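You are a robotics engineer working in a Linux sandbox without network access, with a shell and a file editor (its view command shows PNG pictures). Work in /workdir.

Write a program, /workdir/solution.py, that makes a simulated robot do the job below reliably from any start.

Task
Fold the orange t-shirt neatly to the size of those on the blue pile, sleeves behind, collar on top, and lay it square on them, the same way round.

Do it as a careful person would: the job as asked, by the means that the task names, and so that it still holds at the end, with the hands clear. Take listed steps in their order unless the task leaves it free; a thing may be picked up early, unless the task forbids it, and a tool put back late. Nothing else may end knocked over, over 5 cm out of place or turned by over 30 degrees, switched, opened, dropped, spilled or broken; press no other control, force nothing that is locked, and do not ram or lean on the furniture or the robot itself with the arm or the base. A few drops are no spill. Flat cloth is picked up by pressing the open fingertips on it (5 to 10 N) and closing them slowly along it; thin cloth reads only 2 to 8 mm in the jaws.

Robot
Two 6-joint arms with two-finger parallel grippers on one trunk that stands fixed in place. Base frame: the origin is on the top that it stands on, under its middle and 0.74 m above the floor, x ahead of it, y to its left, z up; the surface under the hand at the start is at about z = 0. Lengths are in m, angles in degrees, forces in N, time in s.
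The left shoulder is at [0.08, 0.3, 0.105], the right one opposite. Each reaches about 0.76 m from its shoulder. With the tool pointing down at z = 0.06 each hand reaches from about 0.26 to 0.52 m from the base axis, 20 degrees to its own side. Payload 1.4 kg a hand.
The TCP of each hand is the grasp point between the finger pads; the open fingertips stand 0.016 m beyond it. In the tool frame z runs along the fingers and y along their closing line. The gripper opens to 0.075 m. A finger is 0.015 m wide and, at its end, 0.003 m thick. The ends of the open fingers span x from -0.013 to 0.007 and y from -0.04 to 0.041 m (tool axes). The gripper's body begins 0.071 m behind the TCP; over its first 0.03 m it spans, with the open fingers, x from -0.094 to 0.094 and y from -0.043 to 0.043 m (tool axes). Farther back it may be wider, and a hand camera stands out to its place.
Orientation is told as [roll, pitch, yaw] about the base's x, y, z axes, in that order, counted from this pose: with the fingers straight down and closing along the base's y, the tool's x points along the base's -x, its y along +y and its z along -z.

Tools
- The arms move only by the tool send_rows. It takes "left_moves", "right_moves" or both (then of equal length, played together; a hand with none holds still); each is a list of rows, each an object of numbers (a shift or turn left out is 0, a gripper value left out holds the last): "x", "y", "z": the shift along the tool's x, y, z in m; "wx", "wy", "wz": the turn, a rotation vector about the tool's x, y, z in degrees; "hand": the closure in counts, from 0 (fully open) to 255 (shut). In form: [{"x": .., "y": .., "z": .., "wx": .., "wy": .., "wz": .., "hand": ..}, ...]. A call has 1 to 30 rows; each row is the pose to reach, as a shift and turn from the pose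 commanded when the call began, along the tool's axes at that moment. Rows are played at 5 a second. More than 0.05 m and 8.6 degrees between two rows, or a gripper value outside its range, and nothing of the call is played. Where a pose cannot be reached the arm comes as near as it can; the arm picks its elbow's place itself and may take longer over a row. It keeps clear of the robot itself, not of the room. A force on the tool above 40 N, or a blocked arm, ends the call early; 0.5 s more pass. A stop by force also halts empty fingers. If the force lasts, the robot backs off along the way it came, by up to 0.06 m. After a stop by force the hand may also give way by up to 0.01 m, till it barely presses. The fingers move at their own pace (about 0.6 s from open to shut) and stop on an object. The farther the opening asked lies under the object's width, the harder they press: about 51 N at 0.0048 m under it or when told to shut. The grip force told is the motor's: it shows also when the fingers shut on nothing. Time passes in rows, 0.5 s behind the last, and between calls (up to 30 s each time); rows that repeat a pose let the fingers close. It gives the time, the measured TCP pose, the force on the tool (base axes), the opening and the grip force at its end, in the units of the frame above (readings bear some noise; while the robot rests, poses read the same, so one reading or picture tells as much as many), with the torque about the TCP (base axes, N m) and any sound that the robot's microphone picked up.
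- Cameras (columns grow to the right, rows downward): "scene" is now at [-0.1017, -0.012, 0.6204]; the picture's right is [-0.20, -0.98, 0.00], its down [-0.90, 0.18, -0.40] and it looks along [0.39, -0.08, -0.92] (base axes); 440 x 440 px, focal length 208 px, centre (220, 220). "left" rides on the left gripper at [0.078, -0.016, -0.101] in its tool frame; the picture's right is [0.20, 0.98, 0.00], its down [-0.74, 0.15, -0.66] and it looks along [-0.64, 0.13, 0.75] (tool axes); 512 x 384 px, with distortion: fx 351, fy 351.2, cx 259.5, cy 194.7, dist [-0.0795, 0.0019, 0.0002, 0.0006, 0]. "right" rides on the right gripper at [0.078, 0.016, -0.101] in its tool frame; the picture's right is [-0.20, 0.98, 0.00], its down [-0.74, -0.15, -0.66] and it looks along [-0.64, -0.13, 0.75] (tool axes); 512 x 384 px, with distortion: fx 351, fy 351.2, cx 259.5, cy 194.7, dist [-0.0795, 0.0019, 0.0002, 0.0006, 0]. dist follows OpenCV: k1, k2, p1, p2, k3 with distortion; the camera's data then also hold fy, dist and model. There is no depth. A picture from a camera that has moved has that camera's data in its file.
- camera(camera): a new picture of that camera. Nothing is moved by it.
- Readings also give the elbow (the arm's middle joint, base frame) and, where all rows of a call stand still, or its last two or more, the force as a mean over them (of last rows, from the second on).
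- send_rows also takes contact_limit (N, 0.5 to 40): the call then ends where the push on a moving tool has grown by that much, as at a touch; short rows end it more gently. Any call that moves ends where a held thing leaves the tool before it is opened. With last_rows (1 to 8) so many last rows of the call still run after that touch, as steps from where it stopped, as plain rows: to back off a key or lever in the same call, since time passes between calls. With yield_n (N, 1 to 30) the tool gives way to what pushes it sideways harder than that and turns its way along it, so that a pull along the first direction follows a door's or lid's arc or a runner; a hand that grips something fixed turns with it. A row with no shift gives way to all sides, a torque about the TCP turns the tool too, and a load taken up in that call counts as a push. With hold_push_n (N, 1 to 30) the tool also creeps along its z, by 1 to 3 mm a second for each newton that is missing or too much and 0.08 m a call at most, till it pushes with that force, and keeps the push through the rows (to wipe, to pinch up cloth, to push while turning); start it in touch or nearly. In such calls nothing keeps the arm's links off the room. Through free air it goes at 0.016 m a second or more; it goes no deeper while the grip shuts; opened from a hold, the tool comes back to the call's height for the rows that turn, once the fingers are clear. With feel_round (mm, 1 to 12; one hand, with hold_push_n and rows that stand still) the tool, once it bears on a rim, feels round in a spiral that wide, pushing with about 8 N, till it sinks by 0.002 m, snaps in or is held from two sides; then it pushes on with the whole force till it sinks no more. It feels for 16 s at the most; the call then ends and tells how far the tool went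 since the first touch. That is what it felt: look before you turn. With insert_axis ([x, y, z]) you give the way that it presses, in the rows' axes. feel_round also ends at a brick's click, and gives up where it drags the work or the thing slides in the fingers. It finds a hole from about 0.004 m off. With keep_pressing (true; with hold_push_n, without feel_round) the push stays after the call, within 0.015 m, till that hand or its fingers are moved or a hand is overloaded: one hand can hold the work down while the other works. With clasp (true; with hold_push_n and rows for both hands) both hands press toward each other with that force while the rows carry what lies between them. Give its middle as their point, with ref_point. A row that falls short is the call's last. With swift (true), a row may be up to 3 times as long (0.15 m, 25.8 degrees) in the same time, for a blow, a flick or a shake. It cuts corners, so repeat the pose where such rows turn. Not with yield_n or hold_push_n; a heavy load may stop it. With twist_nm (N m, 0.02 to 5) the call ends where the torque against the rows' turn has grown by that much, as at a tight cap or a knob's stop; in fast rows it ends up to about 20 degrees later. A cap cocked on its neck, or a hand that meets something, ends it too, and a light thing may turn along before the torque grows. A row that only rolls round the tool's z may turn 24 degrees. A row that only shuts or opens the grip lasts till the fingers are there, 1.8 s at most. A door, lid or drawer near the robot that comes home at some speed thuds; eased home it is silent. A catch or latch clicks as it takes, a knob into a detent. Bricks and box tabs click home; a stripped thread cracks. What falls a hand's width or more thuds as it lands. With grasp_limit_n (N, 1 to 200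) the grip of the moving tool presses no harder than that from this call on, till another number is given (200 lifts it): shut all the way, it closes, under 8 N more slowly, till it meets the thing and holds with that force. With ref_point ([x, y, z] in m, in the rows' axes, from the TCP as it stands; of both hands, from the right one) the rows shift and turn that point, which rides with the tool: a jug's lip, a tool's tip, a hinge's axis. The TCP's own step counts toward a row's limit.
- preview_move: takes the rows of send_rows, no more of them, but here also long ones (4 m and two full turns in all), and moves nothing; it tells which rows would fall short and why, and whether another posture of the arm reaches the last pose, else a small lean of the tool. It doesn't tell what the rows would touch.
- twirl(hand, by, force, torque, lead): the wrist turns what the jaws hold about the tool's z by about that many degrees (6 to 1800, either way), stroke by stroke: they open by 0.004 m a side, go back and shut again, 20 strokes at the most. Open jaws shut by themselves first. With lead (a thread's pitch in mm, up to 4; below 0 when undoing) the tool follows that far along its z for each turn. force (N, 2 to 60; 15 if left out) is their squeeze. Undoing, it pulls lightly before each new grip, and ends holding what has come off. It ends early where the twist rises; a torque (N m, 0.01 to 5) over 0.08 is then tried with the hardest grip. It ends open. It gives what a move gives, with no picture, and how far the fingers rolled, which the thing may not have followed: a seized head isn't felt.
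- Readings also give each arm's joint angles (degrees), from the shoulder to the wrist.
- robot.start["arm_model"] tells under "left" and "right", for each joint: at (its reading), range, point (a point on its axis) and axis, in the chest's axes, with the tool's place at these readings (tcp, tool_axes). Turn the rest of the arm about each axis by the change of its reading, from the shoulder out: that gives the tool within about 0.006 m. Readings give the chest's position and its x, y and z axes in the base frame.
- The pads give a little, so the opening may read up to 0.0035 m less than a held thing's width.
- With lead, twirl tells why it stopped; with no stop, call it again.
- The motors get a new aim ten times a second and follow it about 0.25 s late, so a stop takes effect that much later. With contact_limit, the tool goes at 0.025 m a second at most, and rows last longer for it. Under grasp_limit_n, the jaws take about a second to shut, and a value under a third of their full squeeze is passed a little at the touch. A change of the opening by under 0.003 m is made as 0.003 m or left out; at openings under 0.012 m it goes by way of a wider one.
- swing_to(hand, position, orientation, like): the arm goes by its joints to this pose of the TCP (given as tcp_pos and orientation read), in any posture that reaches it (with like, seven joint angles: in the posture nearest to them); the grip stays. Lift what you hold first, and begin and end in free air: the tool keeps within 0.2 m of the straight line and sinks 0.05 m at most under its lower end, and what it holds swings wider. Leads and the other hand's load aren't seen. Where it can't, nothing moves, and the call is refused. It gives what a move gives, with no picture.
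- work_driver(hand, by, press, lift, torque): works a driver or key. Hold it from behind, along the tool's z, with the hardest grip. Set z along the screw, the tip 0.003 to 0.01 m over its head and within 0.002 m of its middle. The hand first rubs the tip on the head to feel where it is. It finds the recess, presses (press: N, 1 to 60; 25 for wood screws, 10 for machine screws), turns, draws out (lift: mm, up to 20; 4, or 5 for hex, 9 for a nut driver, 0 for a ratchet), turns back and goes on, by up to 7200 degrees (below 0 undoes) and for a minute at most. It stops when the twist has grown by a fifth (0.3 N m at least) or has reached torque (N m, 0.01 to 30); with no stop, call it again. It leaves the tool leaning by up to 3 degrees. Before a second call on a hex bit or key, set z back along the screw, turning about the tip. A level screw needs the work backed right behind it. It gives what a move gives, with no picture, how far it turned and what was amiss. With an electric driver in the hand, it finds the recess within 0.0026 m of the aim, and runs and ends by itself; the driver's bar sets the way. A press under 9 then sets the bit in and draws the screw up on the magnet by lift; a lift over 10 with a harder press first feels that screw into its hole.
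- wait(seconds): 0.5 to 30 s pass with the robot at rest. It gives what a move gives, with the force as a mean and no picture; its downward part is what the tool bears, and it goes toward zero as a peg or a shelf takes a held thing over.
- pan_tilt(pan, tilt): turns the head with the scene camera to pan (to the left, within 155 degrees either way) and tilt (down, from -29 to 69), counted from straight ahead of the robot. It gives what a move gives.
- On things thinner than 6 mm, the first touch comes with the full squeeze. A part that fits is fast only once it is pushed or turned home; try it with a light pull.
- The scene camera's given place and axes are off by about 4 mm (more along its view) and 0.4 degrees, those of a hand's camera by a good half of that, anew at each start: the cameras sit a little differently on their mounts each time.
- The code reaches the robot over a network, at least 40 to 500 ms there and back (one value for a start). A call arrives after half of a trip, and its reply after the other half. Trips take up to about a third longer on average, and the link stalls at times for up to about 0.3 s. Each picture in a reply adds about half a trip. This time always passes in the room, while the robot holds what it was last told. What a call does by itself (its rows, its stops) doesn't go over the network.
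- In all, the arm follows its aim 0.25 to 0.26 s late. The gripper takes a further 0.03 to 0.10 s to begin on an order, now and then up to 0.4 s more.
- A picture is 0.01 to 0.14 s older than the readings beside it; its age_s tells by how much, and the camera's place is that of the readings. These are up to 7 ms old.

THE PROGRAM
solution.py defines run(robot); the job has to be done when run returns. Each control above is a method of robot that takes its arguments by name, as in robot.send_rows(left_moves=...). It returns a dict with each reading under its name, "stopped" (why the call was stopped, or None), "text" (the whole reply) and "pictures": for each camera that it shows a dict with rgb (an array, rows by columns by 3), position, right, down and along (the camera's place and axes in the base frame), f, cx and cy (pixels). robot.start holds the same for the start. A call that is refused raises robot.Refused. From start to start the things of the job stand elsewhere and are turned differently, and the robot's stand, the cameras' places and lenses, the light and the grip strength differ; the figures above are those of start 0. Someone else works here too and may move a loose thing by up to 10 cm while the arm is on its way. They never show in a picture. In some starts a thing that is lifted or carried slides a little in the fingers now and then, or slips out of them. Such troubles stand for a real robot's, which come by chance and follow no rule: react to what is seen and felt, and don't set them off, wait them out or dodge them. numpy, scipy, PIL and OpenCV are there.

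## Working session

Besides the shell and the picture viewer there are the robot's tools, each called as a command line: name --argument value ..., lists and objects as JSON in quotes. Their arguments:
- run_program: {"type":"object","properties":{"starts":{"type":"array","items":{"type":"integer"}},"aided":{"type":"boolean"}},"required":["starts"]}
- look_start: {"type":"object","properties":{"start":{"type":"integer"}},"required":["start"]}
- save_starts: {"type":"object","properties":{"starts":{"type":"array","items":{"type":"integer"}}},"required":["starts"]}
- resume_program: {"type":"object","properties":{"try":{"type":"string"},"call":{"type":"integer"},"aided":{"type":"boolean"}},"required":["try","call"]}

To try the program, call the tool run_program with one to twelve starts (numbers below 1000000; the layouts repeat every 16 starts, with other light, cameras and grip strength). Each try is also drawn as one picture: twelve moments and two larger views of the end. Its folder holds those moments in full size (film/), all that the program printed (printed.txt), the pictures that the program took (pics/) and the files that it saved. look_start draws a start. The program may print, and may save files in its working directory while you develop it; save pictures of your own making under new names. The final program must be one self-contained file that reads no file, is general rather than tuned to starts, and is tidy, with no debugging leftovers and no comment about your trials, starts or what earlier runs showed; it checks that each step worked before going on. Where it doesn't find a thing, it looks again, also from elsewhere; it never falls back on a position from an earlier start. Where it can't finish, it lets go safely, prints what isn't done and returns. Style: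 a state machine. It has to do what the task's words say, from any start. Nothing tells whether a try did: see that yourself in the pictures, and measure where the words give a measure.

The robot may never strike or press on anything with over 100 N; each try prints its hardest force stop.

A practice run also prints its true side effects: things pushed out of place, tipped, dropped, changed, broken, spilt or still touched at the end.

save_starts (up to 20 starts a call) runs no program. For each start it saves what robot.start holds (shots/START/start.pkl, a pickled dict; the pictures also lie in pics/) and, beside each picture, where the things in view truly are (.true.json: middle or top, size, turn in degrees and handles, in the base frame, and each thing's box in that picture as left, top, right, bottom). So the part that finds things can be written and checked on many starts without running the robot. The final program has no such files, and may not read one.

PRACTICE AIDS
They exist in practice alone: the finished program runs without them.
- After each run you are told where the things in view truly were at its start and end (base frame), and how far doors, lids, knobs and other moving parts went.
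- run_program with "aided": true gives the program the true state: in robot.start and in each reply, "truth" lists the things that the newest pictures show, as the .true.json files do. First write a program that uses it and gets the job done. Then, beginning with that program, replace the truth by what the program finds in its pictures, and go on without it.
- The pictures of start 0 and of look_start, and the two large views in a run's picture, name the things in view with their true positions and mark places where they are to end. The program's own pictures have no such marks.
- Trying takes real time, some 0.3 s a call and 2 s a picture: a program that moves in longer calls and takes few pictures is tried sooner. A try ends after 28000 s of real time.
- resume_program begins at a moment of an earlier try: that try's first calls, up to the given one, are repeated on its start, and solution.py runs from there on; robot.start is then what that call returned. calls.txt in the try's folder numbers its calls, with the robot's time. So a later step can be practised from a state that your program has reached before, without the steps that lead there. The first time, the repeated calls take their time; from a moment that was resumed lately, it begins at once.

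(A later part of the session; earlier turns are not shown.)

```bash
cd /workdir && cat src/d_moves.py; cat dev/dbg.py
```

```text
# ---------------------------------------------------------------- handling cloth

PRESS_Z = -0.004                            # aimed at this far under the top, the fingertips press with 5 to 10 N
PRESS_LAG = (0.003, 0.022)                  # and stay above their aim by this much, and this share of their reach
HEAP_TOP = 0.025
ALL_LAYERS = 0.0033                         # the jaws read at least this on the whole packet
ROLL_LIMIT = np.radians(105)
HANG_CLEAR, SWING_OUT = 0.055, 0.02         # hanging cloth clears the table by this; it is swung out beyond its place
CROSS_TRAVEL = 0.34                         # from the shoulders' foremost point to their last; it sets the packet's length
# The way still to go, the height, and the share of the roll that the wrists have made.
CROSS_ARC = ((CROSS_TRAVEL, 0.13, 0), (0.21, 0.175, 0), (0.105, 0.15, 0.2), (0.03, 0.08, 1), (0, 0.032, 1))
CROSS_TAUT = 0.003                          # each hand keeps this far outward, so that the neck doesn't sag
CROSS_ROLL = np.radians(75)                 # rolled inward, the fingers let the collar turn over with the rest


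def azimuth(side, xy):
    return heading(np.asarray(xy)[..., :2] - ARM_BASE[side])


def wrist_pose(side, tip, pitch, roll=0.0):
    return tip, wrist_frame(side, tip, np.array([pitch, 0.0, roll]))


PARKED = {side: wrist_pose(side, np.array([0.4, 0.31 * SIGN[side], 0.34]), np.radians(-22)) for side in SIDES}


def park(hands, sides=SIDES):
    """Takes the hands up and out of the scene camera's way."""
    sides = [side for side in sides if side in hands.adrift or np.linalg.norm(hands.tip(side) - PARKED[side][0]) > 0.002]
    up = {side: [(at(hands.tip(side)[:2], max(hands.tip(side)[2], 0.15)), None, FULL_OPENING)] for side in sides}
    away = {side: up[side] + [(*PARKED[side], None)] for side in sides}
    with contextlib.suppress(Stopped):
        if not hands.adrift & set(sides) and sides and hands.can_follow(away):
            hands.follow(away, step=0.12, swift=True)
        elif sides and hands.can_follow(up):
            hands.follow(up)
    for side in sorted(sides, key=lambda side: -SIGN[side] * hands.tip(side)[1]):
        if side in hands.adrift or np.linalg.norm(hands.measured(side)[0] - PARKED[side][0]) > 0.025:
            hands.swing(side, *PARKED[side])


class Grip:
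    """A pinch at a spot. At a border one finger stays on the spot and the other sweeps in from outside."""

    def __init__(self, spot, inward, opening=0.048, slack=90, border=True, floor=0.0, thick=False, flips=(-90, 90)):
        self.spot, self.inward, self.opening, self.slack, self.border = spot, unit(inward), opening, slack, border
        self.frame, self.floor, self.thick, self.flips = None, floor, thick, flips

    def tip(self, frame, opening, z):
        closing = frame[..., 1]
        return at(self.spot, self.floor + z) - closing * (closing[..., :2] @ self.inward)[..., None] * self.border * opening / 2

    def pose(self, opening, z):
        return self.tip(self.frame, opening, z), self.frame, opening

    def make_room(self, table):
        """Moves inward where the outer finger would stand off the table or at the pile; on the pile, well inside its top."""
        pile = table.pile
        if self.floor >= table.pile_top:
            self.opening, self.border, within = 0.04, False, np.array([pile.length, pile.width]) / 2 - [0.055, 0.045]
            self.spot = pile.point(*np.clip(pile.own(self.spot), -within, within))
        outer = self.spot - self.opening * self.inward
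        crowded = min(0.026 - pile.distance(outer), 0.015)
        self.spot = self.spot + self.inward * self.border * np.clip(max(0.012 - table.inside(outer), crowded), 0, 0.04)

    def choices(self, table, side, goal, turn):
        """The frames that can make it, with their costs; later the hand is to come to each goal, turned by its turn."""
        twist, flip, tilt = (np.radians(values.ravel()) for values in np.meshgrid(
            np.linspace(-self.slack, self.slack, 2 * int(np.ceil(self.slack / 15)) + 1), self.flips, np.arange(-50, 51, 5)))
        lean = turned(-at(left_of(self.inward), 0), np.radians(9 if self.thick else 4) * self.border)
        frames = lean @ tool_frame(heading(self.inward) + twist + flip, tilt)
        tips = self.tip(frames, self.opening, 0.0)
        usable = table.usable(side, tips, frames) & table.usable(side, tips + [0, 0, 0.04], frames)
        fingers = balls_on_hand(tips, frames, np.array([[0, sign * (self.opening / 2 + out), -up] for sign in (-1, 1)
                                                        for out, up in ((0, 0), (0.01, table.pile_top))]))
        usable &= (table.pile.distance(fingers[..., :2]).min(-1) > 0.014) | (self.floor >= table.pile_top)
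        usable &= table.inside(fingers[:, ::2, :2]).min(-1) > 0.003
        roll = solve_arm(side, tips, frames)[0][:, 5]
        later_rolls = roll[:, None] - turn + azimuth(side, goal) - azimuth(side, self.spot)
        excess = np.maximum(0, np.abs(later_rolls).max(-1) - ROLL_LIMIT)
        costs = 2 * tilt ** 2 + 0.3 * np.abs(tilt) + 0.6 * np.abs(twist) + 0.02 * roll ** 4 + 0.4 * excess + 0.5 * excess ** 2
        costs += 50 * np.maximum(0, 0.035 - room_to_body(side, arm_balls(side, tips, frames)))
        best = [k for k in costs.argsort() if usable[k]][:120]
        if not best:
            raise Trouble(f"the {side} hand cannot pinch at {self.spot.round(3)}")
        return frames[best], costs[best]


def choose_frames(hands, grips, goals, turns=(0.0, 0.0)):
    """Gives each grip the frame that suits it, the two arms clear of each other; returns the cost of them."""
    turns = dict(zip(SIDES, np.broadcast_to(turns, 2)))
    for grip in grips.values():
        grip.make_room(hands.table)
    options = {side: grips[side].choices(hands.table, side, goals[side], turns[side]) if side in grips
               else (hands.aim[side][1][None], np.zeros(1)) for side in SIDES}
    balls = {side: arm_balls(side, grips[side].tip(frames, 0, 0.01) if side in grips
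                             else hands.tip(side)[None], frames) for side, (frames, _) in options.items()}
    room = room_between(balls["left"][:, None], balls["right"])
    costs = options["left"][1][:, None] + options["right"][1] + 60 * np.maximum(0, 0.03 - room)
    best = np.unravel_index(costs.argmin(), costs.shape)
    if room[best] < 2 * ARM_ROOM:
        raise Trouble("the hands would be in each other's way")
    for side, k in zip(SIDES, best):
        if side in grips:
            grips[side].frame = options[side][0][k]
    return costs[best]


def pinch(hands, grips, patch, levels=(CLOTH_TOP,)):
    """Each hand looks at its spot, presses its open fingertips on it and closes them; an empty one tries again."""
    approach = {side: [grip.pose(grip.opening, z) for z in (0.12, 0.07)] for side, grip in grips.items()}
    if not hands.can_follow(approach):
        park(hands)
    hands.follow(approach, step=0.12, swift=True)
    waiting = dict(grips)
    for attempt in range(3):
        hands.follow({side: [grip.pose(grip.opening, 0.032)] for side, grip in waiting.items()})
        if attempt > 0:
            shift_grips(hands, waiting, [grip.spot + 0.009 * grip.inward * (grip.border and not grip.thick) for grip in waiting.values()])
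        elif patch is not None:
            shift_grips(hands, grips, [sighted(hands, side, grip.spot, patch, grip.floor + np.array(levels)) for side, grip in grips.items()])
        press = touch(hands, waiting, PRESS_Z - 0.002 * attempt)
        for side, grip in waiting.items():
            wanted = np.polyval(PRESS_LAG[::-1], np.linalg.norm(grip.spot - ARM_BASE[side])) * (1 + 0.2 * attempt)
            press[side] -= np.clip(wanted + hands.lag(side)[2], -0.012, 0.008 if patch is not None else 0.0)
        steps = int(max(grip.opening for grip in waiting.values()) / 0.0095) + 1
        hands.follow({side: [grip.pose(opening, press[side]) for opening in np.linspace(grip.opening, 0, steps + 1)[1:]]
                      + [grip.pose(0, z) for z in (press[side] + 0.0015, press[side] + 0.003, max(press[side], 0) + 0.006, 0.022)]
                      for side, grip in waiting.items()})
        hands.robot.note("held", {s: hands.width(s) for s in waiting})  # DBG
        waiting = {side: grip for side, grip in grips.items()
                   if not hands.holds(side) or grip.thick and attempt < 2 and hands.width(side) < ALL_LAYERS}
        if not waiting:
            return
    raise Trouble("the fingers keep closing on nothing")


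def shift_grips(hands, grips, spots):
    """Moves the grips to these spots, or as far toward them as the arms have room for."""
    planned = np.array([grip.spot for grip in grips.values()])
    for share in (1, 0.6, 0.3, 0):
        for grip, spot in zip(grips.values(), planned + share * (spots - planned)):
            grip.spot = spot
        if hands.can_follow({side: [grip.pose(grip.opening, 0.015), grip.pose(grip.opening, 2 * PRESS_Z), grip.pose(0, 2 * PRESS_Z)]
                             for side, grip in grips.items()}):
            if share < 1: hands.robot.note("SHIFT SHARE", share)  # DBG
            return


def touch(hands, grips, depth):
    """Sets the open fingertips down, less deep where that was too hard; returns the height aimed at for each hand."""
    try:
        hands.follow({side: [grip.pose(grip.opening, z) for z in (0.03, 0.015, 0.005, depth, depth)] for side, grip in grips.items()})
    except Stopped:
        depth += 0.006
        hands.follow({side: [grip.pose(grip.opening, z) for z in (0.03, 0.02, 0.012, 0.006, depth, depth)] for side, grip in grips.items()})
    hands.robot.note("touch", {s: (hands.lag(s).round(4).tolist(), hands.reading[s + "_ft_force"][2]) for s in grips})  # DBG
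    return dict.fromkeys(grips, depth)


def sighted(hands, side, spot, patch, levels):
    """Where this hand has to be sent to come to the spot, as its own camera sees it."""
    picture = hands.picture(side)
    hidden = finger_pixels(picture, *hands.measured(side), hands.width(side))
    shift, fit = seen_shift(picture, hidden, patch, levels, spot)
    hands.robot.note("shift", side, shift, "fit %.2f" % fit, "lag", hands.lag(side).round(4), "tilt %.0f" % np.degrees(np.arccos(-hands.aim[side][1][2, 2])))  # DBG
    if fit < 0.3:
        raise Trouble("the shirt is no longer where it was seen")
    return spot + shift + 0.5 * hands.lag(side)[:2]


def let_go(hands, sides, gap=0.028):
    paths = {}
    for side in sides:
        tip, fingers = hands.tip(side), hands.aim[side][1][:, 2]
        paths[side] = [(tip - back * fingers + [0, 0, up], None, opening) for back, up, opening in (
            (0, 0.002, gap), (0.008, 0.003, gap), (0.03, 0.005, gap), (0.04, 0.035, 0.06))]
    hands.follow(paths)


def fold_over(hands, inward, reach):
    """Carries each pinched edge in an arc over a line that lies reach inward of it."""
    paths = {}
    for side, radius in reach.items():
        spot, frame, radius = hands.tip(side)[:2], hands.aim[side][1], radius - 0.004
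        lean = np.radians(30) if radius < 0.08 else 0.0
        paths[side] = [(at(spot + radius * (1 - np.cos(angle)) * inward, 0.012 + 0.8 * radius * np.sin(angle)),
                        turned(at(left_of(inward), 0), lean * angle / np.pi) @ frame, None)
                       for angle in np.radians(np.arange(30, 181, 30))]
    hands.follow({side: paths.get(side, [(hands.tip(side), None, None)] * 6) for side in SIDES}, step=0.03)


def trial_paths(goals, frames, way):
    """The last of the shoulders' way in the cross fold, for the empty hands."""
    return {side: [(at(goal - back * way, z), frames[side], 0.02) for back, z in ((0.05, 0.13), (0.025, 0.085), (0, 0.04))]
            for side, goal in zip(SIDES, goals)}


def sight_goals(hands, paths, patch):
    """The empty hands try the places that they are to come to later; returns the corrected places."""
    hands.follow({side: path + path[-1:] for side, path in paths.items()}, step=0.12, swift=True)
    seen = np.array([sighted(hands, side, hands.tip(side)[:2], patch, [CLOTH_TOP]) for side in SIDES])
    hands.follow({side: [(hands.tip(side) + [0, 0, 0.045], None, None)] for side in SIDES}, step=0.12, swift=True)
    return seen


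def cross_paths(grips, ends, rolls, frames):
    """The shoulders' way in the cross fold: up and forward, which draws the strip along, then back over it."""
    paths = {}
    for side, (first, goal), (_, other_goal), roll in zip(SIDES, ends, ends[::-1], rolls):
        taut = CROSS_TAUT * unit(goal - other_goal)
        paths[side] = [(at(grips[side].spot, 0.05), None, None)] + [
            (at(goal + taut + back / CROSS_TRAVEL * (first - goal), z),
             frames[side] if frames and share == 1 else grips[side].frame @ turned(UPRIGHT, -share * roll), None)
            for back, z, share in CROSS_ARC]
    return paths


def brushing(grip, end, turn, level):
    """The way of open fingers that go along at one height, turning evenly, and then rise."""
    return [(at(grip.spot + share * (end - grip.spot), level + up), turned(UPRIGHT, share * turn) @ grip.frame, None)
            for share, up in [(0, 0.003)] + [(share, 0) for share in np.linspace(0, 1, 7)] + [(1, 0), (1, 0.02), (1, 0.05)]]


def stroke(hands, side, grip, end, turn, above):
    """Feels for the cloth's top with the open fingers and goes along that far above it; below 0 they press on it."""
    hands.follow({side: [grip.pose(grip.opening, z) for z in (0.12, 0.05)]}, step=0.12, swift=True)
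    hands.follow({side: [grip.pose(grip.opening, z) for z in (0.03, 0.015, 0.002, 0.002)]})
    hands.robot.note("stroke lag", hands.lag(side).round(4))  # DBG
    hands.follow({side: brushing(grip, end, turn, hands.measured(side)[0][2] + above)}, step=0.03)


class Held:
    """Cloth in the hands. A station gives their middle, its height, the slant of their line from y, and the pitch."""

    def __init__(self, hands, sides):
        self.hands, self.sides = hands, sides
        tips = np.array([hands.tip(side)[:2] for side in sides])
        self.middle, self.span = tips.mean(0), np.linalg.norm(tips[0] - tips[-1])
        self.slant = heading(-left_of(tips[0] - tips[-1])) if len(sides) == 2 else 0.0
        self.rolls = {side: wrist_angles(side, *hands.aim[side])[2] - azimuth(side, hands.tip(side)) + self.slant
                      for side in sides}

    def paths(self, stations):
        paths = {side: [] for side in self.sides}
        for middle, z, slant, pitch in stations:
            for side in self.sides:
                tip = at(middle + SIGN[side] * self.span / 2 * left_of(direction(slant)), z)
                roll = np.clip(self.rolls[side] + azimuth(side, tip) - slant, -ROLL_LIMIT, ROLL_LIMIT)
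                paths[side].append((*wrist_pose(side, tip, np.radians(pitch), roll), None))
        return paths

    def go(self, stations, step=0.045, swift=False):
        self.hands.follow(self.paths(stations), step, swift)

    def whole(self):
        return all(self.hands.holds(side) for side in self.sides)

    def measured_span(self):
        return np.linalg.norm(self.hands.measured("left")[0] - self.hands.measured("right")[0])

    def pull_taut(self, station, step):
        """Widens the span till the arms lag behind it."""
        while len(self.sides) == 2 and self.whole() and self.span < 0.55:
            self.hands.robot.note("span %.3f lag %.4f" % (self.span, self.span - self.measured_span()))  # DBG
            if self.span - self.measured_span() > 0.011:
                self.span = self.measured_span() + 0.001
                return
            self.span += step
            self.go([station])

    def hang(self, lay, depth, step):
        """Lifts the cloth free of the table and pulls it taut."""
        middle = np.array([0.4, np.clip(lay.middle[1], -0.08, 0.08)])
        station = (middle, depth + HANG_CLEAR, 0.5 * lay.slant, -25)
        self.go([(self.middle, 0.12, self.slant, -80),
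                 ((self.middle + middle) / 2, 0.75 * depth, (self.slant + station[2]) / 2, -45), station], 0.07, swift=True)
        self.pull_taut(station, step)

    def lay_down(self, lay, depth):
        """Shakes the cloth out, swings its lower end outward and draws it flat toward the robot."""
        top, start = depth + HANG_CLEAR, max(depth - 0.145, 0.2)
        for short in (0, 0.02, 0.04, 0.07, 0.1):
            far = depth + SWING_OUT - short
            strokes = [(start, top - drop, -25) for drop in (0, 0.09, 0, 0.09, 0, 0, 0)]
            strokes += [(out, top, -25) for out in np.linspace(start, far, 4)[1:]]
            strokes += [(min(z + 0.003, far - 0.75 * (top - z)), z, np.interp(z, (0.08, top), (-80, -25)))
                        for z in np.linspace(top, 0.09, round(top / 0.06))[1:]]
            strokes += [(0.055, 0.055, -83), (0.027, 0.03, -87), (0.01, 0.017, -91), (0.0, 0.006, -95)]
            try:
                rows = self.hands.plan(self.paths([(lay.middle + out * direction(lay.slant), z, lay.slant, pitch)
                                                   for out, z, pitch in strokes]), 0.1, swift=True)
            except Trouble as trouble:
                self.hands.robot.note("lay shortened", short, trouble)  # DBG
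                self.span -= short / 4
                continue
            self.hands.robot.note("lay", lay.middle.round(3), np.degrees(lay.slant).round(), "depth %.3f" % depth, len(strokes), len(rows[self.sides[0]]))  # DBG
            return self.hands.play(rows, swift=True)
        raise Trouble("the cloth cannot be laid where there is room for it")
import sys,os,time,pickle,warnings,traceback,json
warnings.simplefilter('ignore')
START=int(''.join(ch for ch in os.getcwd().split('start')[-1].split('_')[0] if ch.isdigit()) or 0) if 'start' in os.getcwd() else -1
class Spy:
    def __init__(s,r): s.r=r; s.start=r.start; s.n=0; s.log=open('log.txt','w'); s.truth=r.start.get('truth'); s.t0=time.time(); s.clock=0
    def note(s,*a): print('#%d t%.0f'%(s.n,s.clock),*a,file=s.log,flush=True)
    def __getattr__(s,name):
        def f(**k):
            s.n+=1
            try: r=getattr(s.r,name)(**k)
            except Exception as e:
                print(s.n,name,'REFUSED',e,file=s.log,flush=True); raise
            s.clock=r.get('clock',s.clock)
            if r.get('truth') is not None: s.truth=r['truth']
            msg=''
            if 'left_tcp_pos' in r:
                for h in ('left','right'):
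                    if h+'_moves' in k or k.get('hand')==h: msg+=' %s %s F%s w%.4f g%.0f'%(h[0].upper(),r[h+'_tcp_pos'],r[h+'_ft_force'],r[h+'_gripper_width'],r[h+'_grip_force'])
                if name=='send_rows': msg+=' n=%d'%len(k.get('left_moves') or k.get('right_moves'))
            if r.get('stopped'): msg+=' STOP '+str(r['stopped'])
            if name=='send_rows':
                extra=[l for l in r['text'].split('\n') if not l.startswith(('left_','right_','chest','clock','head pan','left joints allow','right joints allow'))]
                if extra: msg+=' | '+' | '.join(extra)
            if name=='camera':
                pickle.dump({'pic':r['pictures'][k['camera']],'truth':r.get('truth'),'read':{a:b for a,b in r.items() if a.startswith(('left_','right_'))}},open('cam%03d.pkl'%s.n,'wb'))
                msg+=' '+k['camera']
                for t in r.get('truth') or []:
                    if 'orange' in t['name']: msg+=' oc %s neck %s open %s top %s'%(t.get('own_corners'),t.get('neck'),t.get('lies_open'),t.get('top_z'))
            print('  %d %s t%.1f w%.0f%s'%(s.n,name,s.clock,time.time()-s.t0,msg),file=s.log,flush=True)
            return r
        return f
    def tee(s):
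        t=[x for x in s.truth or [] if 'orange' in x['name']]
        return t[0] if t else None
def save_top(spy,view,tag,pts=(),lines=(),truth=True):
    im=np.ascontiguousarray(view[...,::-1]).copy()
    t=spy.tee() if truth else None
    if t and 'own_corners' in t:
        for p,c,l in zip(t['own_corners']+[t['neck']],[(0,255,0)]*2+[(255,255,0)]*2+[(255,0,255)],'01234'):
            cv2.circle(im,tuple(int(v) for v in to_cell(np.array(p[:2]))),3,c,-1)
    for p in pts: cv2.drawMarker(im,tuple(int(v) for v in to_cell(np.array(p[:2]))),(0,0,255),cv2.MARKER_CROSS,9,1)
    for l in lines: cv2.polylines(im,[to_cell(np.array(l)[:,:2]).round().astype(np.int32)],False,(255,255,255),1)
    cv2.imwrite('t%03d_%s.jpg'%(spy.n,tag),im[50:410,50:550],[cv2.IMWRITE_JPEG_QUALITY,92])
def true_pose(robot):
    t=robot.tee()
    if not t or 'corners' not in t: return
    c=np.array(t['corners'])[:,:2]; n=np.array(t['neck'])[:2]; m=c.mean(0)
    e=[c[1]-c[0]+c[2]-c[3],c[2]-c[1]+c[3]-c[0]]; e=max(e+[-e[0],-e[1]],key=lambda v:unit(v)@(m-n)); w=abs((c[2]-c[0])@left_of(unit(e)))
    b=max([x for x in robot.start['truth']+robot.truth if 'blue' in x['name']][::-1],key=lambda x:x['centre'][2]>0.02); ax=direction(np.radians(b['yaw']+90)); ax*=np.sign(ax@e); P=Oblong(b['centre'][:2],ax,0.229,0.189)
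    robot.note('TRUE mid',P.own(m).round(3),'turn %.0f'%np.degrees(nearest_turn(heading(e)-heading(ax),0)),'size %.3f x %.3f'%(np.linalg.norm(e)/2,w),'neck',P.own(n).round(3),'top',t['top_z'],'pile',b['centre'][:2],b['yaw'])
```

```bash
cd /workdir && cat src/b_see.py src/c_things.py
```

```text
# ---------------------------------------------------------------- seeing

CELL = 0.002                                # the top view's grid
MAP_X, MAP_Y = 0.8, 0.6                     # its far and left borders
MAP_SHAPE = (420, 600)
FINGER_HULL = np.array([[x, y, z] for z, xs, ys in ((0.0, (-0.004, 0.004), (-0.001, 0.004)),
                                                    (-0.075, (-0.02, 0.02), (-0.001, 0.026)))
                        for x in xs for y in ys])


def to_cell(xy):
    """Column and row of the top view."""
    xy = np.asarray(xy, float)
    return np.stack([MAP_Y - xy[..., 1], MAP_X - xy[..., 0]], -1) / CELL


def from_cell(cell):
    cell = np.asarray(cell, float)
    return np.stack([MAP_X - cell[..., 1] * CELL, MAP_Y - cell[..., 0] * CELL], -1)


MAP_XY = from_cell(np.stack(np.meshgrid(np.arange(MAP_SHAPE[1]), np.arange(MAP_SHAPE[0])), -1))


def project(picture, points):
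    ray = points - picture["position"]
    depth = np.maximum(ray @ picture["along"], 1e-3)
    x, y = ray @ picture["right"] / depth, ray @ picture["down"] / depth
    if "dist" in picture:
        r2 = np.minimum(x * x + y * y, 2.0)
        bulge = 1 + picture["dist"][0] * r2 + picture["dist"][1] * r2 * r2
        x, y = x * bulge, y * bulge
    return np.stack([picture["cx"] + picture["f"] * x, picture["cy"] + picture.get("fy", picture["f"]) * y], -1)


def top_view(picture, height):
    """The picture as a map of the level plane at that height."""
    pixels = project(picture, np.dstack([MAP_XY, np.full(MAP_SHAPE, height)])) - 0.5
    return cv2.remap(np.ascontiguousarray(picture["rgb"]), pixels.astype(np.float32), None, cv2.INTER_CUBIC)


def disc(radius):
    return cv2.getStructuringElement(cv2.MORPH_ELLIPSE, (2 * radius + 1, 2 * radius + 1))


def largest_patch(mask):
    count, labels, stats, _ = cv2.connectedComponentsWithStats(mask.astype(np.uint8))
    if count < 2:
        return np.zeros(mask.shape, bool)
    return labels == 1 + stats[1:, cv2.CC_STAT_AREA].argmax()


def is_orange(view):
    r, g, b = np.moveaxis(view.astype(np.float32), -1, 0)
    return (r - b > 0.42 * r) & (r - g > 0.27 * r) & (r > 35)


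def is_blue(view):
    r, g, b = np.moveaxis(view.astype(np.float32), -1, 0)
    return (b - r > 0.4 * b) & (b > 50)


def orange_patch(view):
    closed = cv2.morphologyEx(is_orange(view).astype(np.uint8), cv2.MORPH_CLOSE, disc(2))
    return ndimage.binary_fill_holes(largest_patch(closed))


def blue_patch(view):
    opened = cv2.morphologyEx(is_blue(view).astype(np.uint8), cv2.MORPH_OPEN, disc(2))
    return ndimage.binary_fill_holes(largest_patch(opened))


def finger_pixels(picture, tip, frame, opening):
    """Where the hand's own fingers cover its picture."""
    covered = np.zeros(picture["rgb"].shape[:2], np.uint8)
    for sign in (-1, 1):
        corners = FINGER_HULL * [1, sign, 1] + [0, sign * opening / 2, 0]
        outline = cv2.convexHull(project(picture, tip + corners @ frame.T).astype(np.int32))
        cv2.fillConvexPoly(covered, outline, 1)
    return cv2.dilate(covered, disc(5)) > 0


def arm_pixels(picture, hands):
    """Where the arms, whose links are pale, cover the scene camera's picture."""
    covered = np.zeros(picture["rgb"].shape[:2], np.uint8)
    for side in SIDES:
        wrist, elbow = arm_balls(side, *hands.measured(side))[10:12]
        for ball in np.vstack([np.linspace(at(ARM_BASE[side], SHOULDER[1]), elbow, 15), np.linspace(elbow, wrist, 15)]):
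            radius = 0.05 * picture["f"] / ((ball - picture["position"]) @ picture["along"])
            cv2.circle(covered, project(picture, ball).astype(int).tolist(), int(radius), 255, -1)
    return covered


def seen_shift(picture, hidden, patch, levels, spot):
    """How far from its place in the patch a hand's camera sees the outline round this spot, and how well it fits."""
    signs = np.where(is_orange(picture["rgb"]), 1.0, -1.0) * ~hidden
    seen = np.min([top_view({**picture, "rgb": signs.astype(np.float32)}, level) for level in levels], 0)
    seen *= np.exp(-((MAP_XY - spot) ** 2).sum(-1) / (2 * 0.04 ** 2))
    search, reach = 16, 45
    centre = tuple(np.round(to_cell(spot)).astype(float))
    window = cv2.getRectSubPix(seen, (2 * reach + 1,) * 2, centre)
    outline = cv2.getRectSubPix(np.where(patch, 1, -1).astype(np.float32), (2 * (reach + search) + 1,) * 2, centre)
    cells = np.stack(np.meshgrid(*[np.arange(-search, search + 1)] * 2), -1)
    score = cv2.matchTemplate(outline, window, cv2.TM_CCORR) - 0.35 * (cells ** 2).sum(-1)
    return CELL * cells.reshape(-1, 2)[score.argmax()][::-1], score.max() / (np.abs(window).sum() + 1e-6)


def sample(grid, xy):
    cell = np.round(to_cell(xy)).astype(int)
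    return grid[cell[..., 1].clip(0, MAP_SHAPE[0] - 1), cell[..., 0].clip(0, MAP_SHAPE[1] - 1)]


def is_dark(view):
    """Dark as the grippers are, and the floor."""
    near = (np.abs(MAP_XY - [0.27, 0]) < [0.17, 0.35]).all(-1)
    return view.max(-1) < 0.5 * np.percentile(view[near, 1], 70)


def matched(body, spots, signs, evidence, reach, turn, reluctance):
    """The body, shifted and turned so that its spots (in its own axes) agree best with a map of evidence."""
    evidence, best = cv2.GaussianBlur(evidence.astype(np.float32), (0, 0), 1.5), np.zeros(3)
    for scale, steps in ((1, 21), (0.2, 15)):
        shifts, turns = np.linspace(-1, 1, steps) * reach * scale, np.linspace(-1, 1, 9) * turn * scale
        changes = best + np.stack(np.meshgrid(shifts, shifts, turns), -1).reshape(-1, 3)
        axes = direction(heading(body.axis) + changes[:, 2:])
        places = body.centre + changes[:, None, :2] + spots[:, :1] * axes + spots[:, 1:] * left_of(axes)
        scores = (sample(evidence, places) * signs).mean(-1) - reluctance * np.linalg.norm(changes * [1, 1, 0.08], axis=1)
        best = changes[scores.argmax()]
    return body.moved(body.centre + best[:2], direction(heading(body.axis) + best[2]))


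def signed_distance(mask):
    """Distance to the mask's border in m, positive inside."""
    inside = cv2.distanceTransform(mask.astype(np.uint8), cv2.DIST_L2, 5)
    outside = cv2.distanceTransform((~mask).astype(np.uint8), cv2.DIST_L2, 5)
    return (inside - outside + np.where(mask, -0.5, 0.5)) * CELL


# ---------------------------------------------------------------- the things on the table

# Half the outline of a t-shirt lying flat: u to the wearer's left, v from the neck's tips toward the hem.
HALF_SHIRT = np.array([[0.0, 0.012], [0.035, 0.009], [0.055, 0.0], [0.075, 0.015], [0.135, 0.041], [0.19, 0.07],
                       [0.25, 0.108], [0.196, 0.18], [0.16, 0.168], [0.16, 0.425]])
SHIRT_OUTLINE = np.vstack([HALF_SHIRT, HALF_SHIRT[:0:-1] * [-1, 1]])
SHIRT_LENGTH, SHIRT_MIDDLE, CHEST = 0.425, np.array([0.0, 0.2]), np.array([0.0, 0.14])
COLLAR_RADIUS = 0.047
CLOTH_TOP = 0.006
PACKET_LEVELS = np.array([0.008, 0.022])    # the folded shirt's edges lie between these heights; the collar at the lower one
NECK_TIPS = 0.008                           # they stand out of the rectangle that fits the rest
HELD_SHORTER = 0.012                        # the closed end springs out by this much when it is let go
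CARRIED_WIDER = 0.015                       # and the flaps give by about this much on the way
PILE_SIZE = np.array([0.229, 0.189])
PILE_RIM = np.array([0.037, 0.024])         # the neck and the rounded edges make up this much of that size


def points_along(polygon, gap):
    ring = np.vstack([polygon, polygon[:1]])
    way = np.r_[0, np.cumsum(np.linalg.norm(np.diff(ring, axis=0), axis=1))]
    return resampled(ring, way, np.arange(0, way[-1], gap))


def filled(polygon):
    return cv2.fillPoly(np.zeros(MAP_SHAPE, np.uint8), [np.round(8 * to_cell(polygon)).astype(np.int32)], 1, shift=3) > 0


def outline_of(patch):
    contours = cv2.findContours(patch.astype(np.uint8), cv2.RETR_EXTERNAL, cv2.CHAIN_APPROX_NONE)[0]
    return from_cell(max(contours, key=len)[:, 0])


SHIRT_RIM = points_along(SHIRT_OUTLINE, 0.008)


def measure_table(table, picture):
    """Finds how far the robot's own top goes, and whether floor shows beside it, so that no wall stands there."""
    view = cv2.blur(top_view(picture, 0.0), (3, 3))
    bare = ~cv2.dilate((is_orange(view) | is_blue(view)).astype(np.uint8), disc(5)).astype(bool)
    x, y = MAP_XY[:, 0, 0], MAP_XY[0, :, 1]
    middle = np.abs(y) < 0.25
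    colour = np.log(view + 1.0)
    colour -= np.median(colour[bare & middle & ((x > 0.12) & (x < 0.4))[:, None]], axis=0)
    bright = colour[..., 1] > -0.6
    clipped, tint = view > 250, np.abs(colour - colour[..., 2:])
    alike = bright & np.select([~clipped[..., 0], ~clipped[..., 1]], [tint[..., 0] < 0.075, tint[..., 1] < 0.05], ~clipped[..., 2])
    ahead = (alike | ~bare)[:, middle].mean(1) > 0.3
    table.far = x[~ahead & (x > 0.3)].min(initial=0.7)
    rows = (x > 0.15) & (x < table.far)
    aside = (alike | ~bare)[rows].mean(0) > 0.4
    for side, sign in SIGN.items():
        table.edge[side] = np.abs(y[~aside & (sign * y > 0.25)]).min(initial=0.5)
        floor = ~bright[x > 0.17][:, np.abs(sign * y - table.edge[side] - 0.05) < 0.03].any(1)
        table.room[side] = table.edge[side] + (0.11 if floor.mean() > 0.12 else -0.01)


def enclosing_oblong(points, toward):
    """The tightest rectangle round most of the points, its axis the nearest to toward."""
    axes = direction(heading(np.asarray(toward)) + np.radians(np.arange(-45, 45, 0.5)))
    spans = [np.percentile(points @ way.T, [1.5, 98.5], axis=0) for way in (axes, left_of(axes))]
    best = ndimage.gaussian_filter1d(np.ptp(spans[0], axis=0) * np.ptp(spans[1], axis=0), 3, mode="wrap").argmin()
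    (along, across), axis = (span[:, best] for span in spans), axes[best]
    return Oblong(along.mean() * axis + across.mean() * left_of(axis), axis, np.ptp(along) / 0.97, np.ptp(across) / 0.97)


def find_pile(picture, top):
    """The blue pile, its axis pointing to the collar; None where it isn't seen."""
    view = top_view(picture, top)
    footprint = blue_patch(view) & blue_patch(top_view(picture, top / 3))
    if footprint.sum() * CELL ** 2 < 0.02:
        return None
    pile = enclosing_oblong(MAP_XY[footprint][::3], [1, 0])
    if pile.width > pile.length:
        pile = Oblong(pile.centre, left_of(pile.axis), pile.width, pile.length)
    shade = np.log(view[..., 2] + 1.0)
    seams = np.maximum(cv2.GaussianBlur(shade, (0, 0), 3) - cv2.GaussianBlur(shade, (0, 0), 1), 0) ** 2
    along, across = np.moveaxis(pile.own(MAP_XY), -1, 0)
    inner = (signed_distance(footprint) > 0.016) & (np.abs(across) < 0.055)
    marks = [seams[inner & (np.abs(sign * along - 0.27 * pile.length) < 0.025)].mean() for sign in (1, -1)]
    axis = pile.axis * np.sign(marks[0] - marks[1])
    return Oblong(pile.centre + 0.004 * axis, axis, *PILE_SIZE)


def track_pile(picture, pile, top):
    """The pile where the blue that shows now puts it; cloth or a hand may hide any part of it."""
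    view = top_view(picture, top)
    blue = is_blue(view) & is_blue(top_view(picture, top / 3))
    bare = ~(is_blue(view) | is_orange(view) | is_dark(view))
    spots = np.stack(np.meshgrid(*[np.linspace(-0.475, 0.475, 20)] * 2), -1).reshape(-1, 2)
    spots = spots * (PILE_SIZE - PILE_RIM) - [0.004, 0]
    return matched(pile, spots, 1, blue - 0.5 * bare, 0.12, np.radians(32), 1.5)


def corners_of(patch):
    """The patch's protruding corners: where each is, the way into the cloth, and how sharp it is (0 to 1)."""
    outline, weights = outline_of(patch), disc(18) / disc(18).sum()
    cover = cv2.filter2D(patch.astype(np.float32), -1, weights)
    centres = cv2.filter2D(MAP_XY * patch[..., None], -1, weights)
    share = ndimage.gaussian_filter1d(sample(cover, outline), 2, mode="wrap")
    tips = (share == ndimage.minimum_filter1d(share, 41, mode="wrap")) & (share < 0.47)
    return [(tip, unit(sample(centres, tip) / sample(cover, tip) - tip), np.clip((0.47 - part) / 0.2, 0, 1))
            for tip, part in zip(outline[tips], share[tips])]


def print_shows(view, patch, where=True):
    """Whether the pale print on the shirt's chest is to be seen."""
    red, blue = view[..., 0] + 1.0, view[..., 2]
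    whole = cv2.morphologyEx(patch.astype(np.uint8), cv2.MORPH_CLOSE, disc(6)) > 0
    pale = (1 - blue / red < 0.6 * np.median((1 - blue / red)[patch])) & (red > 0.9 * np.median(red[patch]))
    return (pale & where & (signed_distance(whole) > 0.005)).sum() * CELL ** 2 > 0.0002


class Shirt:
    """The flat shirt's outline laid over the cloth in a top view, so that as much of their borders agree as can."""

    def __init__(self, view, table, expected=None, face_up=None):
        self.patch, self.table = orange_patch(view), table
        self.depth = signed_distance(self.patch)
        fits = [self._refined(*guess) for guess in self._guesses(expected)]
        self.score, self.neck, self.down = max(fits, key=lambda fit: fit[0])
        self.across = left_of(self.down)
        self.score /= max(0.87, 1 - self.overhangs(SHIRT_RIM).mean())
        chest = (np.abs(self.own(MAP_XY) - CHEST) < 0.075).all(-1) & (table.inside(MAP_XY) > 0.01)
        self.face_up = print_shows(view, self.patch, chest) if face_up is None else face_up
        self.across *= 1 if self.face_up else -1

    def point(self, uv):
        return self.neck + np.asarray(uv) @ [self.across, self.down]

    def own(self, xy):
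        return (xy - self.neck) @ np.c_[self.across, self.down]

    def shows(self, uv, radius, within=0.011):
        """The share of the outline round this point that is seen as the cloth's border, or can't be seen."""
        near = SHIRT_RIM[np.linalg.norm(SHIRT_RIM - uv, axis=1) < radius]
        return ((np.abs(sample(self.depth, self.point(near))) < within) | self.overhangs(near)).mean()

    def overhangs(self, uv):
        return (self.table.inside(self.point(uv)) < 0) & (sample(self.depth, self.point(uv)) < -0.008)

    def _guesses(self, expected):
        coarse, half = 3 * CELL, 52
        cloth = cv2.resize(self.patch.astype(np.float32), None, fx=1 / 3, fy=1 / 3, interpolation=cv2.INTER_AREA)
        cloth = np.pad(cloth, half)
        offsets = -coarse * np.stack(np.meshgrid(*[np.arange(-half, half + 1)] * 2, indexing="ij"), -1)
        found = []
        angles = np.radians(np.arange(0, 360, 4)) if expected is None else heading(expected) + np.radians(np.arange(-15, 16, 3))
        for down in direction(angles):
            weights = shirt_weights(offsets @ np.c_[left_of(down), down] + SHIRT_MIDDLE)
            _, score, _, cell = cv2.minMaxLoc(cv2.matchTemplate(cloth, weights.astype(np.float32), cv2.TM_CCORR))
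            found.append((score, from_cell(3 * np.array(cell) + 1) - SHIRT_MIDDLE[1] * down, heading(down)))
        scores = np.array([guess[0] for guess in found])
        peaks = np.flatnonzero(scores == ndimage.maximum_filter1d(scores, 7, mode="wrap"))
        return [found[k][1:] for k in peaks[np.argsort(-scores[peaks])[:3]]]

    def _refined(self, neck, angle):
        cloth = MAP_XY[::2, ::2][self.patch[::2, ::2]]

        def misfit(change):
            down = direction(angle + 5 * change[2])
            return -shirt_weights((cloth - neck - change[:2]) @ np.c_[left_of(down), down]).sum() * (2 * CELL) ** 2

        best = optimize.minimize(misfit, np.zeros(3), method="Nelder-Mead", options={
            "initial_simplex": 0.005 * np.vstack([np.zeros(3), np.eye(3)]), "xatol": 3e-4, "fatol": 1e-3})
        return -best.fun, neck + best.x[:2], direction(angle + 5 * best.x[2])


def weights_by_depth(depth, blur=0.009):
    """Cloth counts just inside the outline and against outside it: summed up, the metres of border that agree."""
    return depth / blur ** 2 * np.exp(-0.5 * (depth / blur) ** 2) - 40 * np.clip(-depth / 0.02 - 0.5, 0, 1)


SHIRT_WEIGHTS = weights_by_depth(signed_distance(filled(SHIRT_OUTLINE + [0.4, -0.2])))


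def shirt_weights(uv):
    cells = to_cell(uv + [0.4, -0.2])
    return ndimage.map_coordinates(SHIRT_WEIGHTS, [cells[..., 1], cells[..., 0]], order=1, mode="nearest")


def orange_between(picture, levels):
    """What shows as the shirt at all of these heights, without its blur into the dark."""
    views = [top_view(picture, level) for level in levels]
    patch = np.logical_and.reduce([orange_patch(view) for view in views])
    red = np.min([view[..., 0] for view in views], 0)
    return ndimage.binary_fill_holes(largest_patch(patch & (red > 0.5 * red[patch].sum() / (patch.sum() + 1))))


class Folded(Oblong):
    """The folded shirt as the scene camera sees it, its axis the nearest to toward."""

    def __init__(self, picture, levels, toward):
        self.patch = orange_between(picture, levels)
        if self.patch.sum() * CELL ** 2 < 0.005:
            raise Trouble("the shirt is not to be seen")
        box = enclosing_oblong(MAP_XY[self.patch][::3], toward)
        super().__init__(box.centre, box.axis, box.length, box.width)
        self.fill = self.patch.sum() * CELL ** 2 / (self.length * self.width)
        self.overhang = self.distance(outline_of(self.patch)).max()

    def neat(self, lengths, widths, overhang):
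        return (lengths[0] < self.length < lengths[1] and widths[0] < self.width < widths[1]
                and self.fill > 0.92 and self.overhang < overhang)


def edge_levels(packet):
    """Maps of the least and the greatest height of the packet's edges."""
    thick = np.clip((packet.own(MAP_XY)[..., 0] + packet.length / 2 - 0.025) / 0.025, 0, 1)
    return PACKET_LEVELS[0] + thick * (PACKET_LEVELS - PACKET_LEVELS[0])[:, None, None]


def find_packet(picture, floor, toward):
    """The shirt after its last fold; the axis points to the closed end."""
    packet = Folded(picture, floor + edge_levels(Folded(picture, floor + PACKET_LEVELS, toward)), toward)
    packet.centre, packet.length = packet.point(-NECK_TIPS / 2, 0), packet.length + NECK_TIPS
    return packet


def collar_aside(view, packet):
    """How far the collar's seam lies beside the packet's middle line."""
    shade = np.log(view[..., 0] + 1.0)
    seams = (cv2.GaussianBlur(shade, (0, 0), 3) - cv2.GaussianBlur(shade, (0, 0), 1)).clip(-0.03, 0.05)
    seams *= signed_distance(orange_patch(view)) > 0.005
    arc = COLLAR_RADIUS * direction(np.radians(np.arange(-70, 71, 5)))
    collar = matched(packet.moved(packet.point(0.02 - packet.length / 2, 0), packet.axis), arc, 1, seams, 0.04, 0.2, 0.3)
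    return abs(packet.own(collar.centre)[1])


def seen_on_pile(picture, hidden, goal, top):
    """Where the packet lies that should be at this goal; None where the arms hide too much of it."""
    levels = top + edge_levels(goal)
    view, arms = top_view(picture, levels.mean(0)), top_view({**picture, "rgb": hidden}, levels.mean(0))
    covered = (is_dark(view) | (arms > 0)) & (view[..., 0] > 0.6 * view[..., 2])
    evidence = np.where(np.logical_and(*(is_orange(top_view(picture, level)) for level in levels)), 1, covered - 1)
    if (evidence[goal.distance(MAP_XY) < 0] > 0).mean() < 0.25:
        return None
    body = Oblong(((NECK_TIPS - HELD_SHORTER) / 2, 0), (1, 0), goal.length - NECK_TIPS - HELD_SHORTER, goal.width + CARRIED_WIDER)
    spots = np.stack(np.meshgrid(*[np.arange(-0.14, 0.141, 0.005)] * 2), -1).reshape(-1, 2)
    spots = spots[np.abs(body.distance(spots)) < 0.02]
    return matched(goal, spots, -np.clip(body.distance(spots) / 0.005, -1, 1), evidence, 0.045, 0.3, 3)
```

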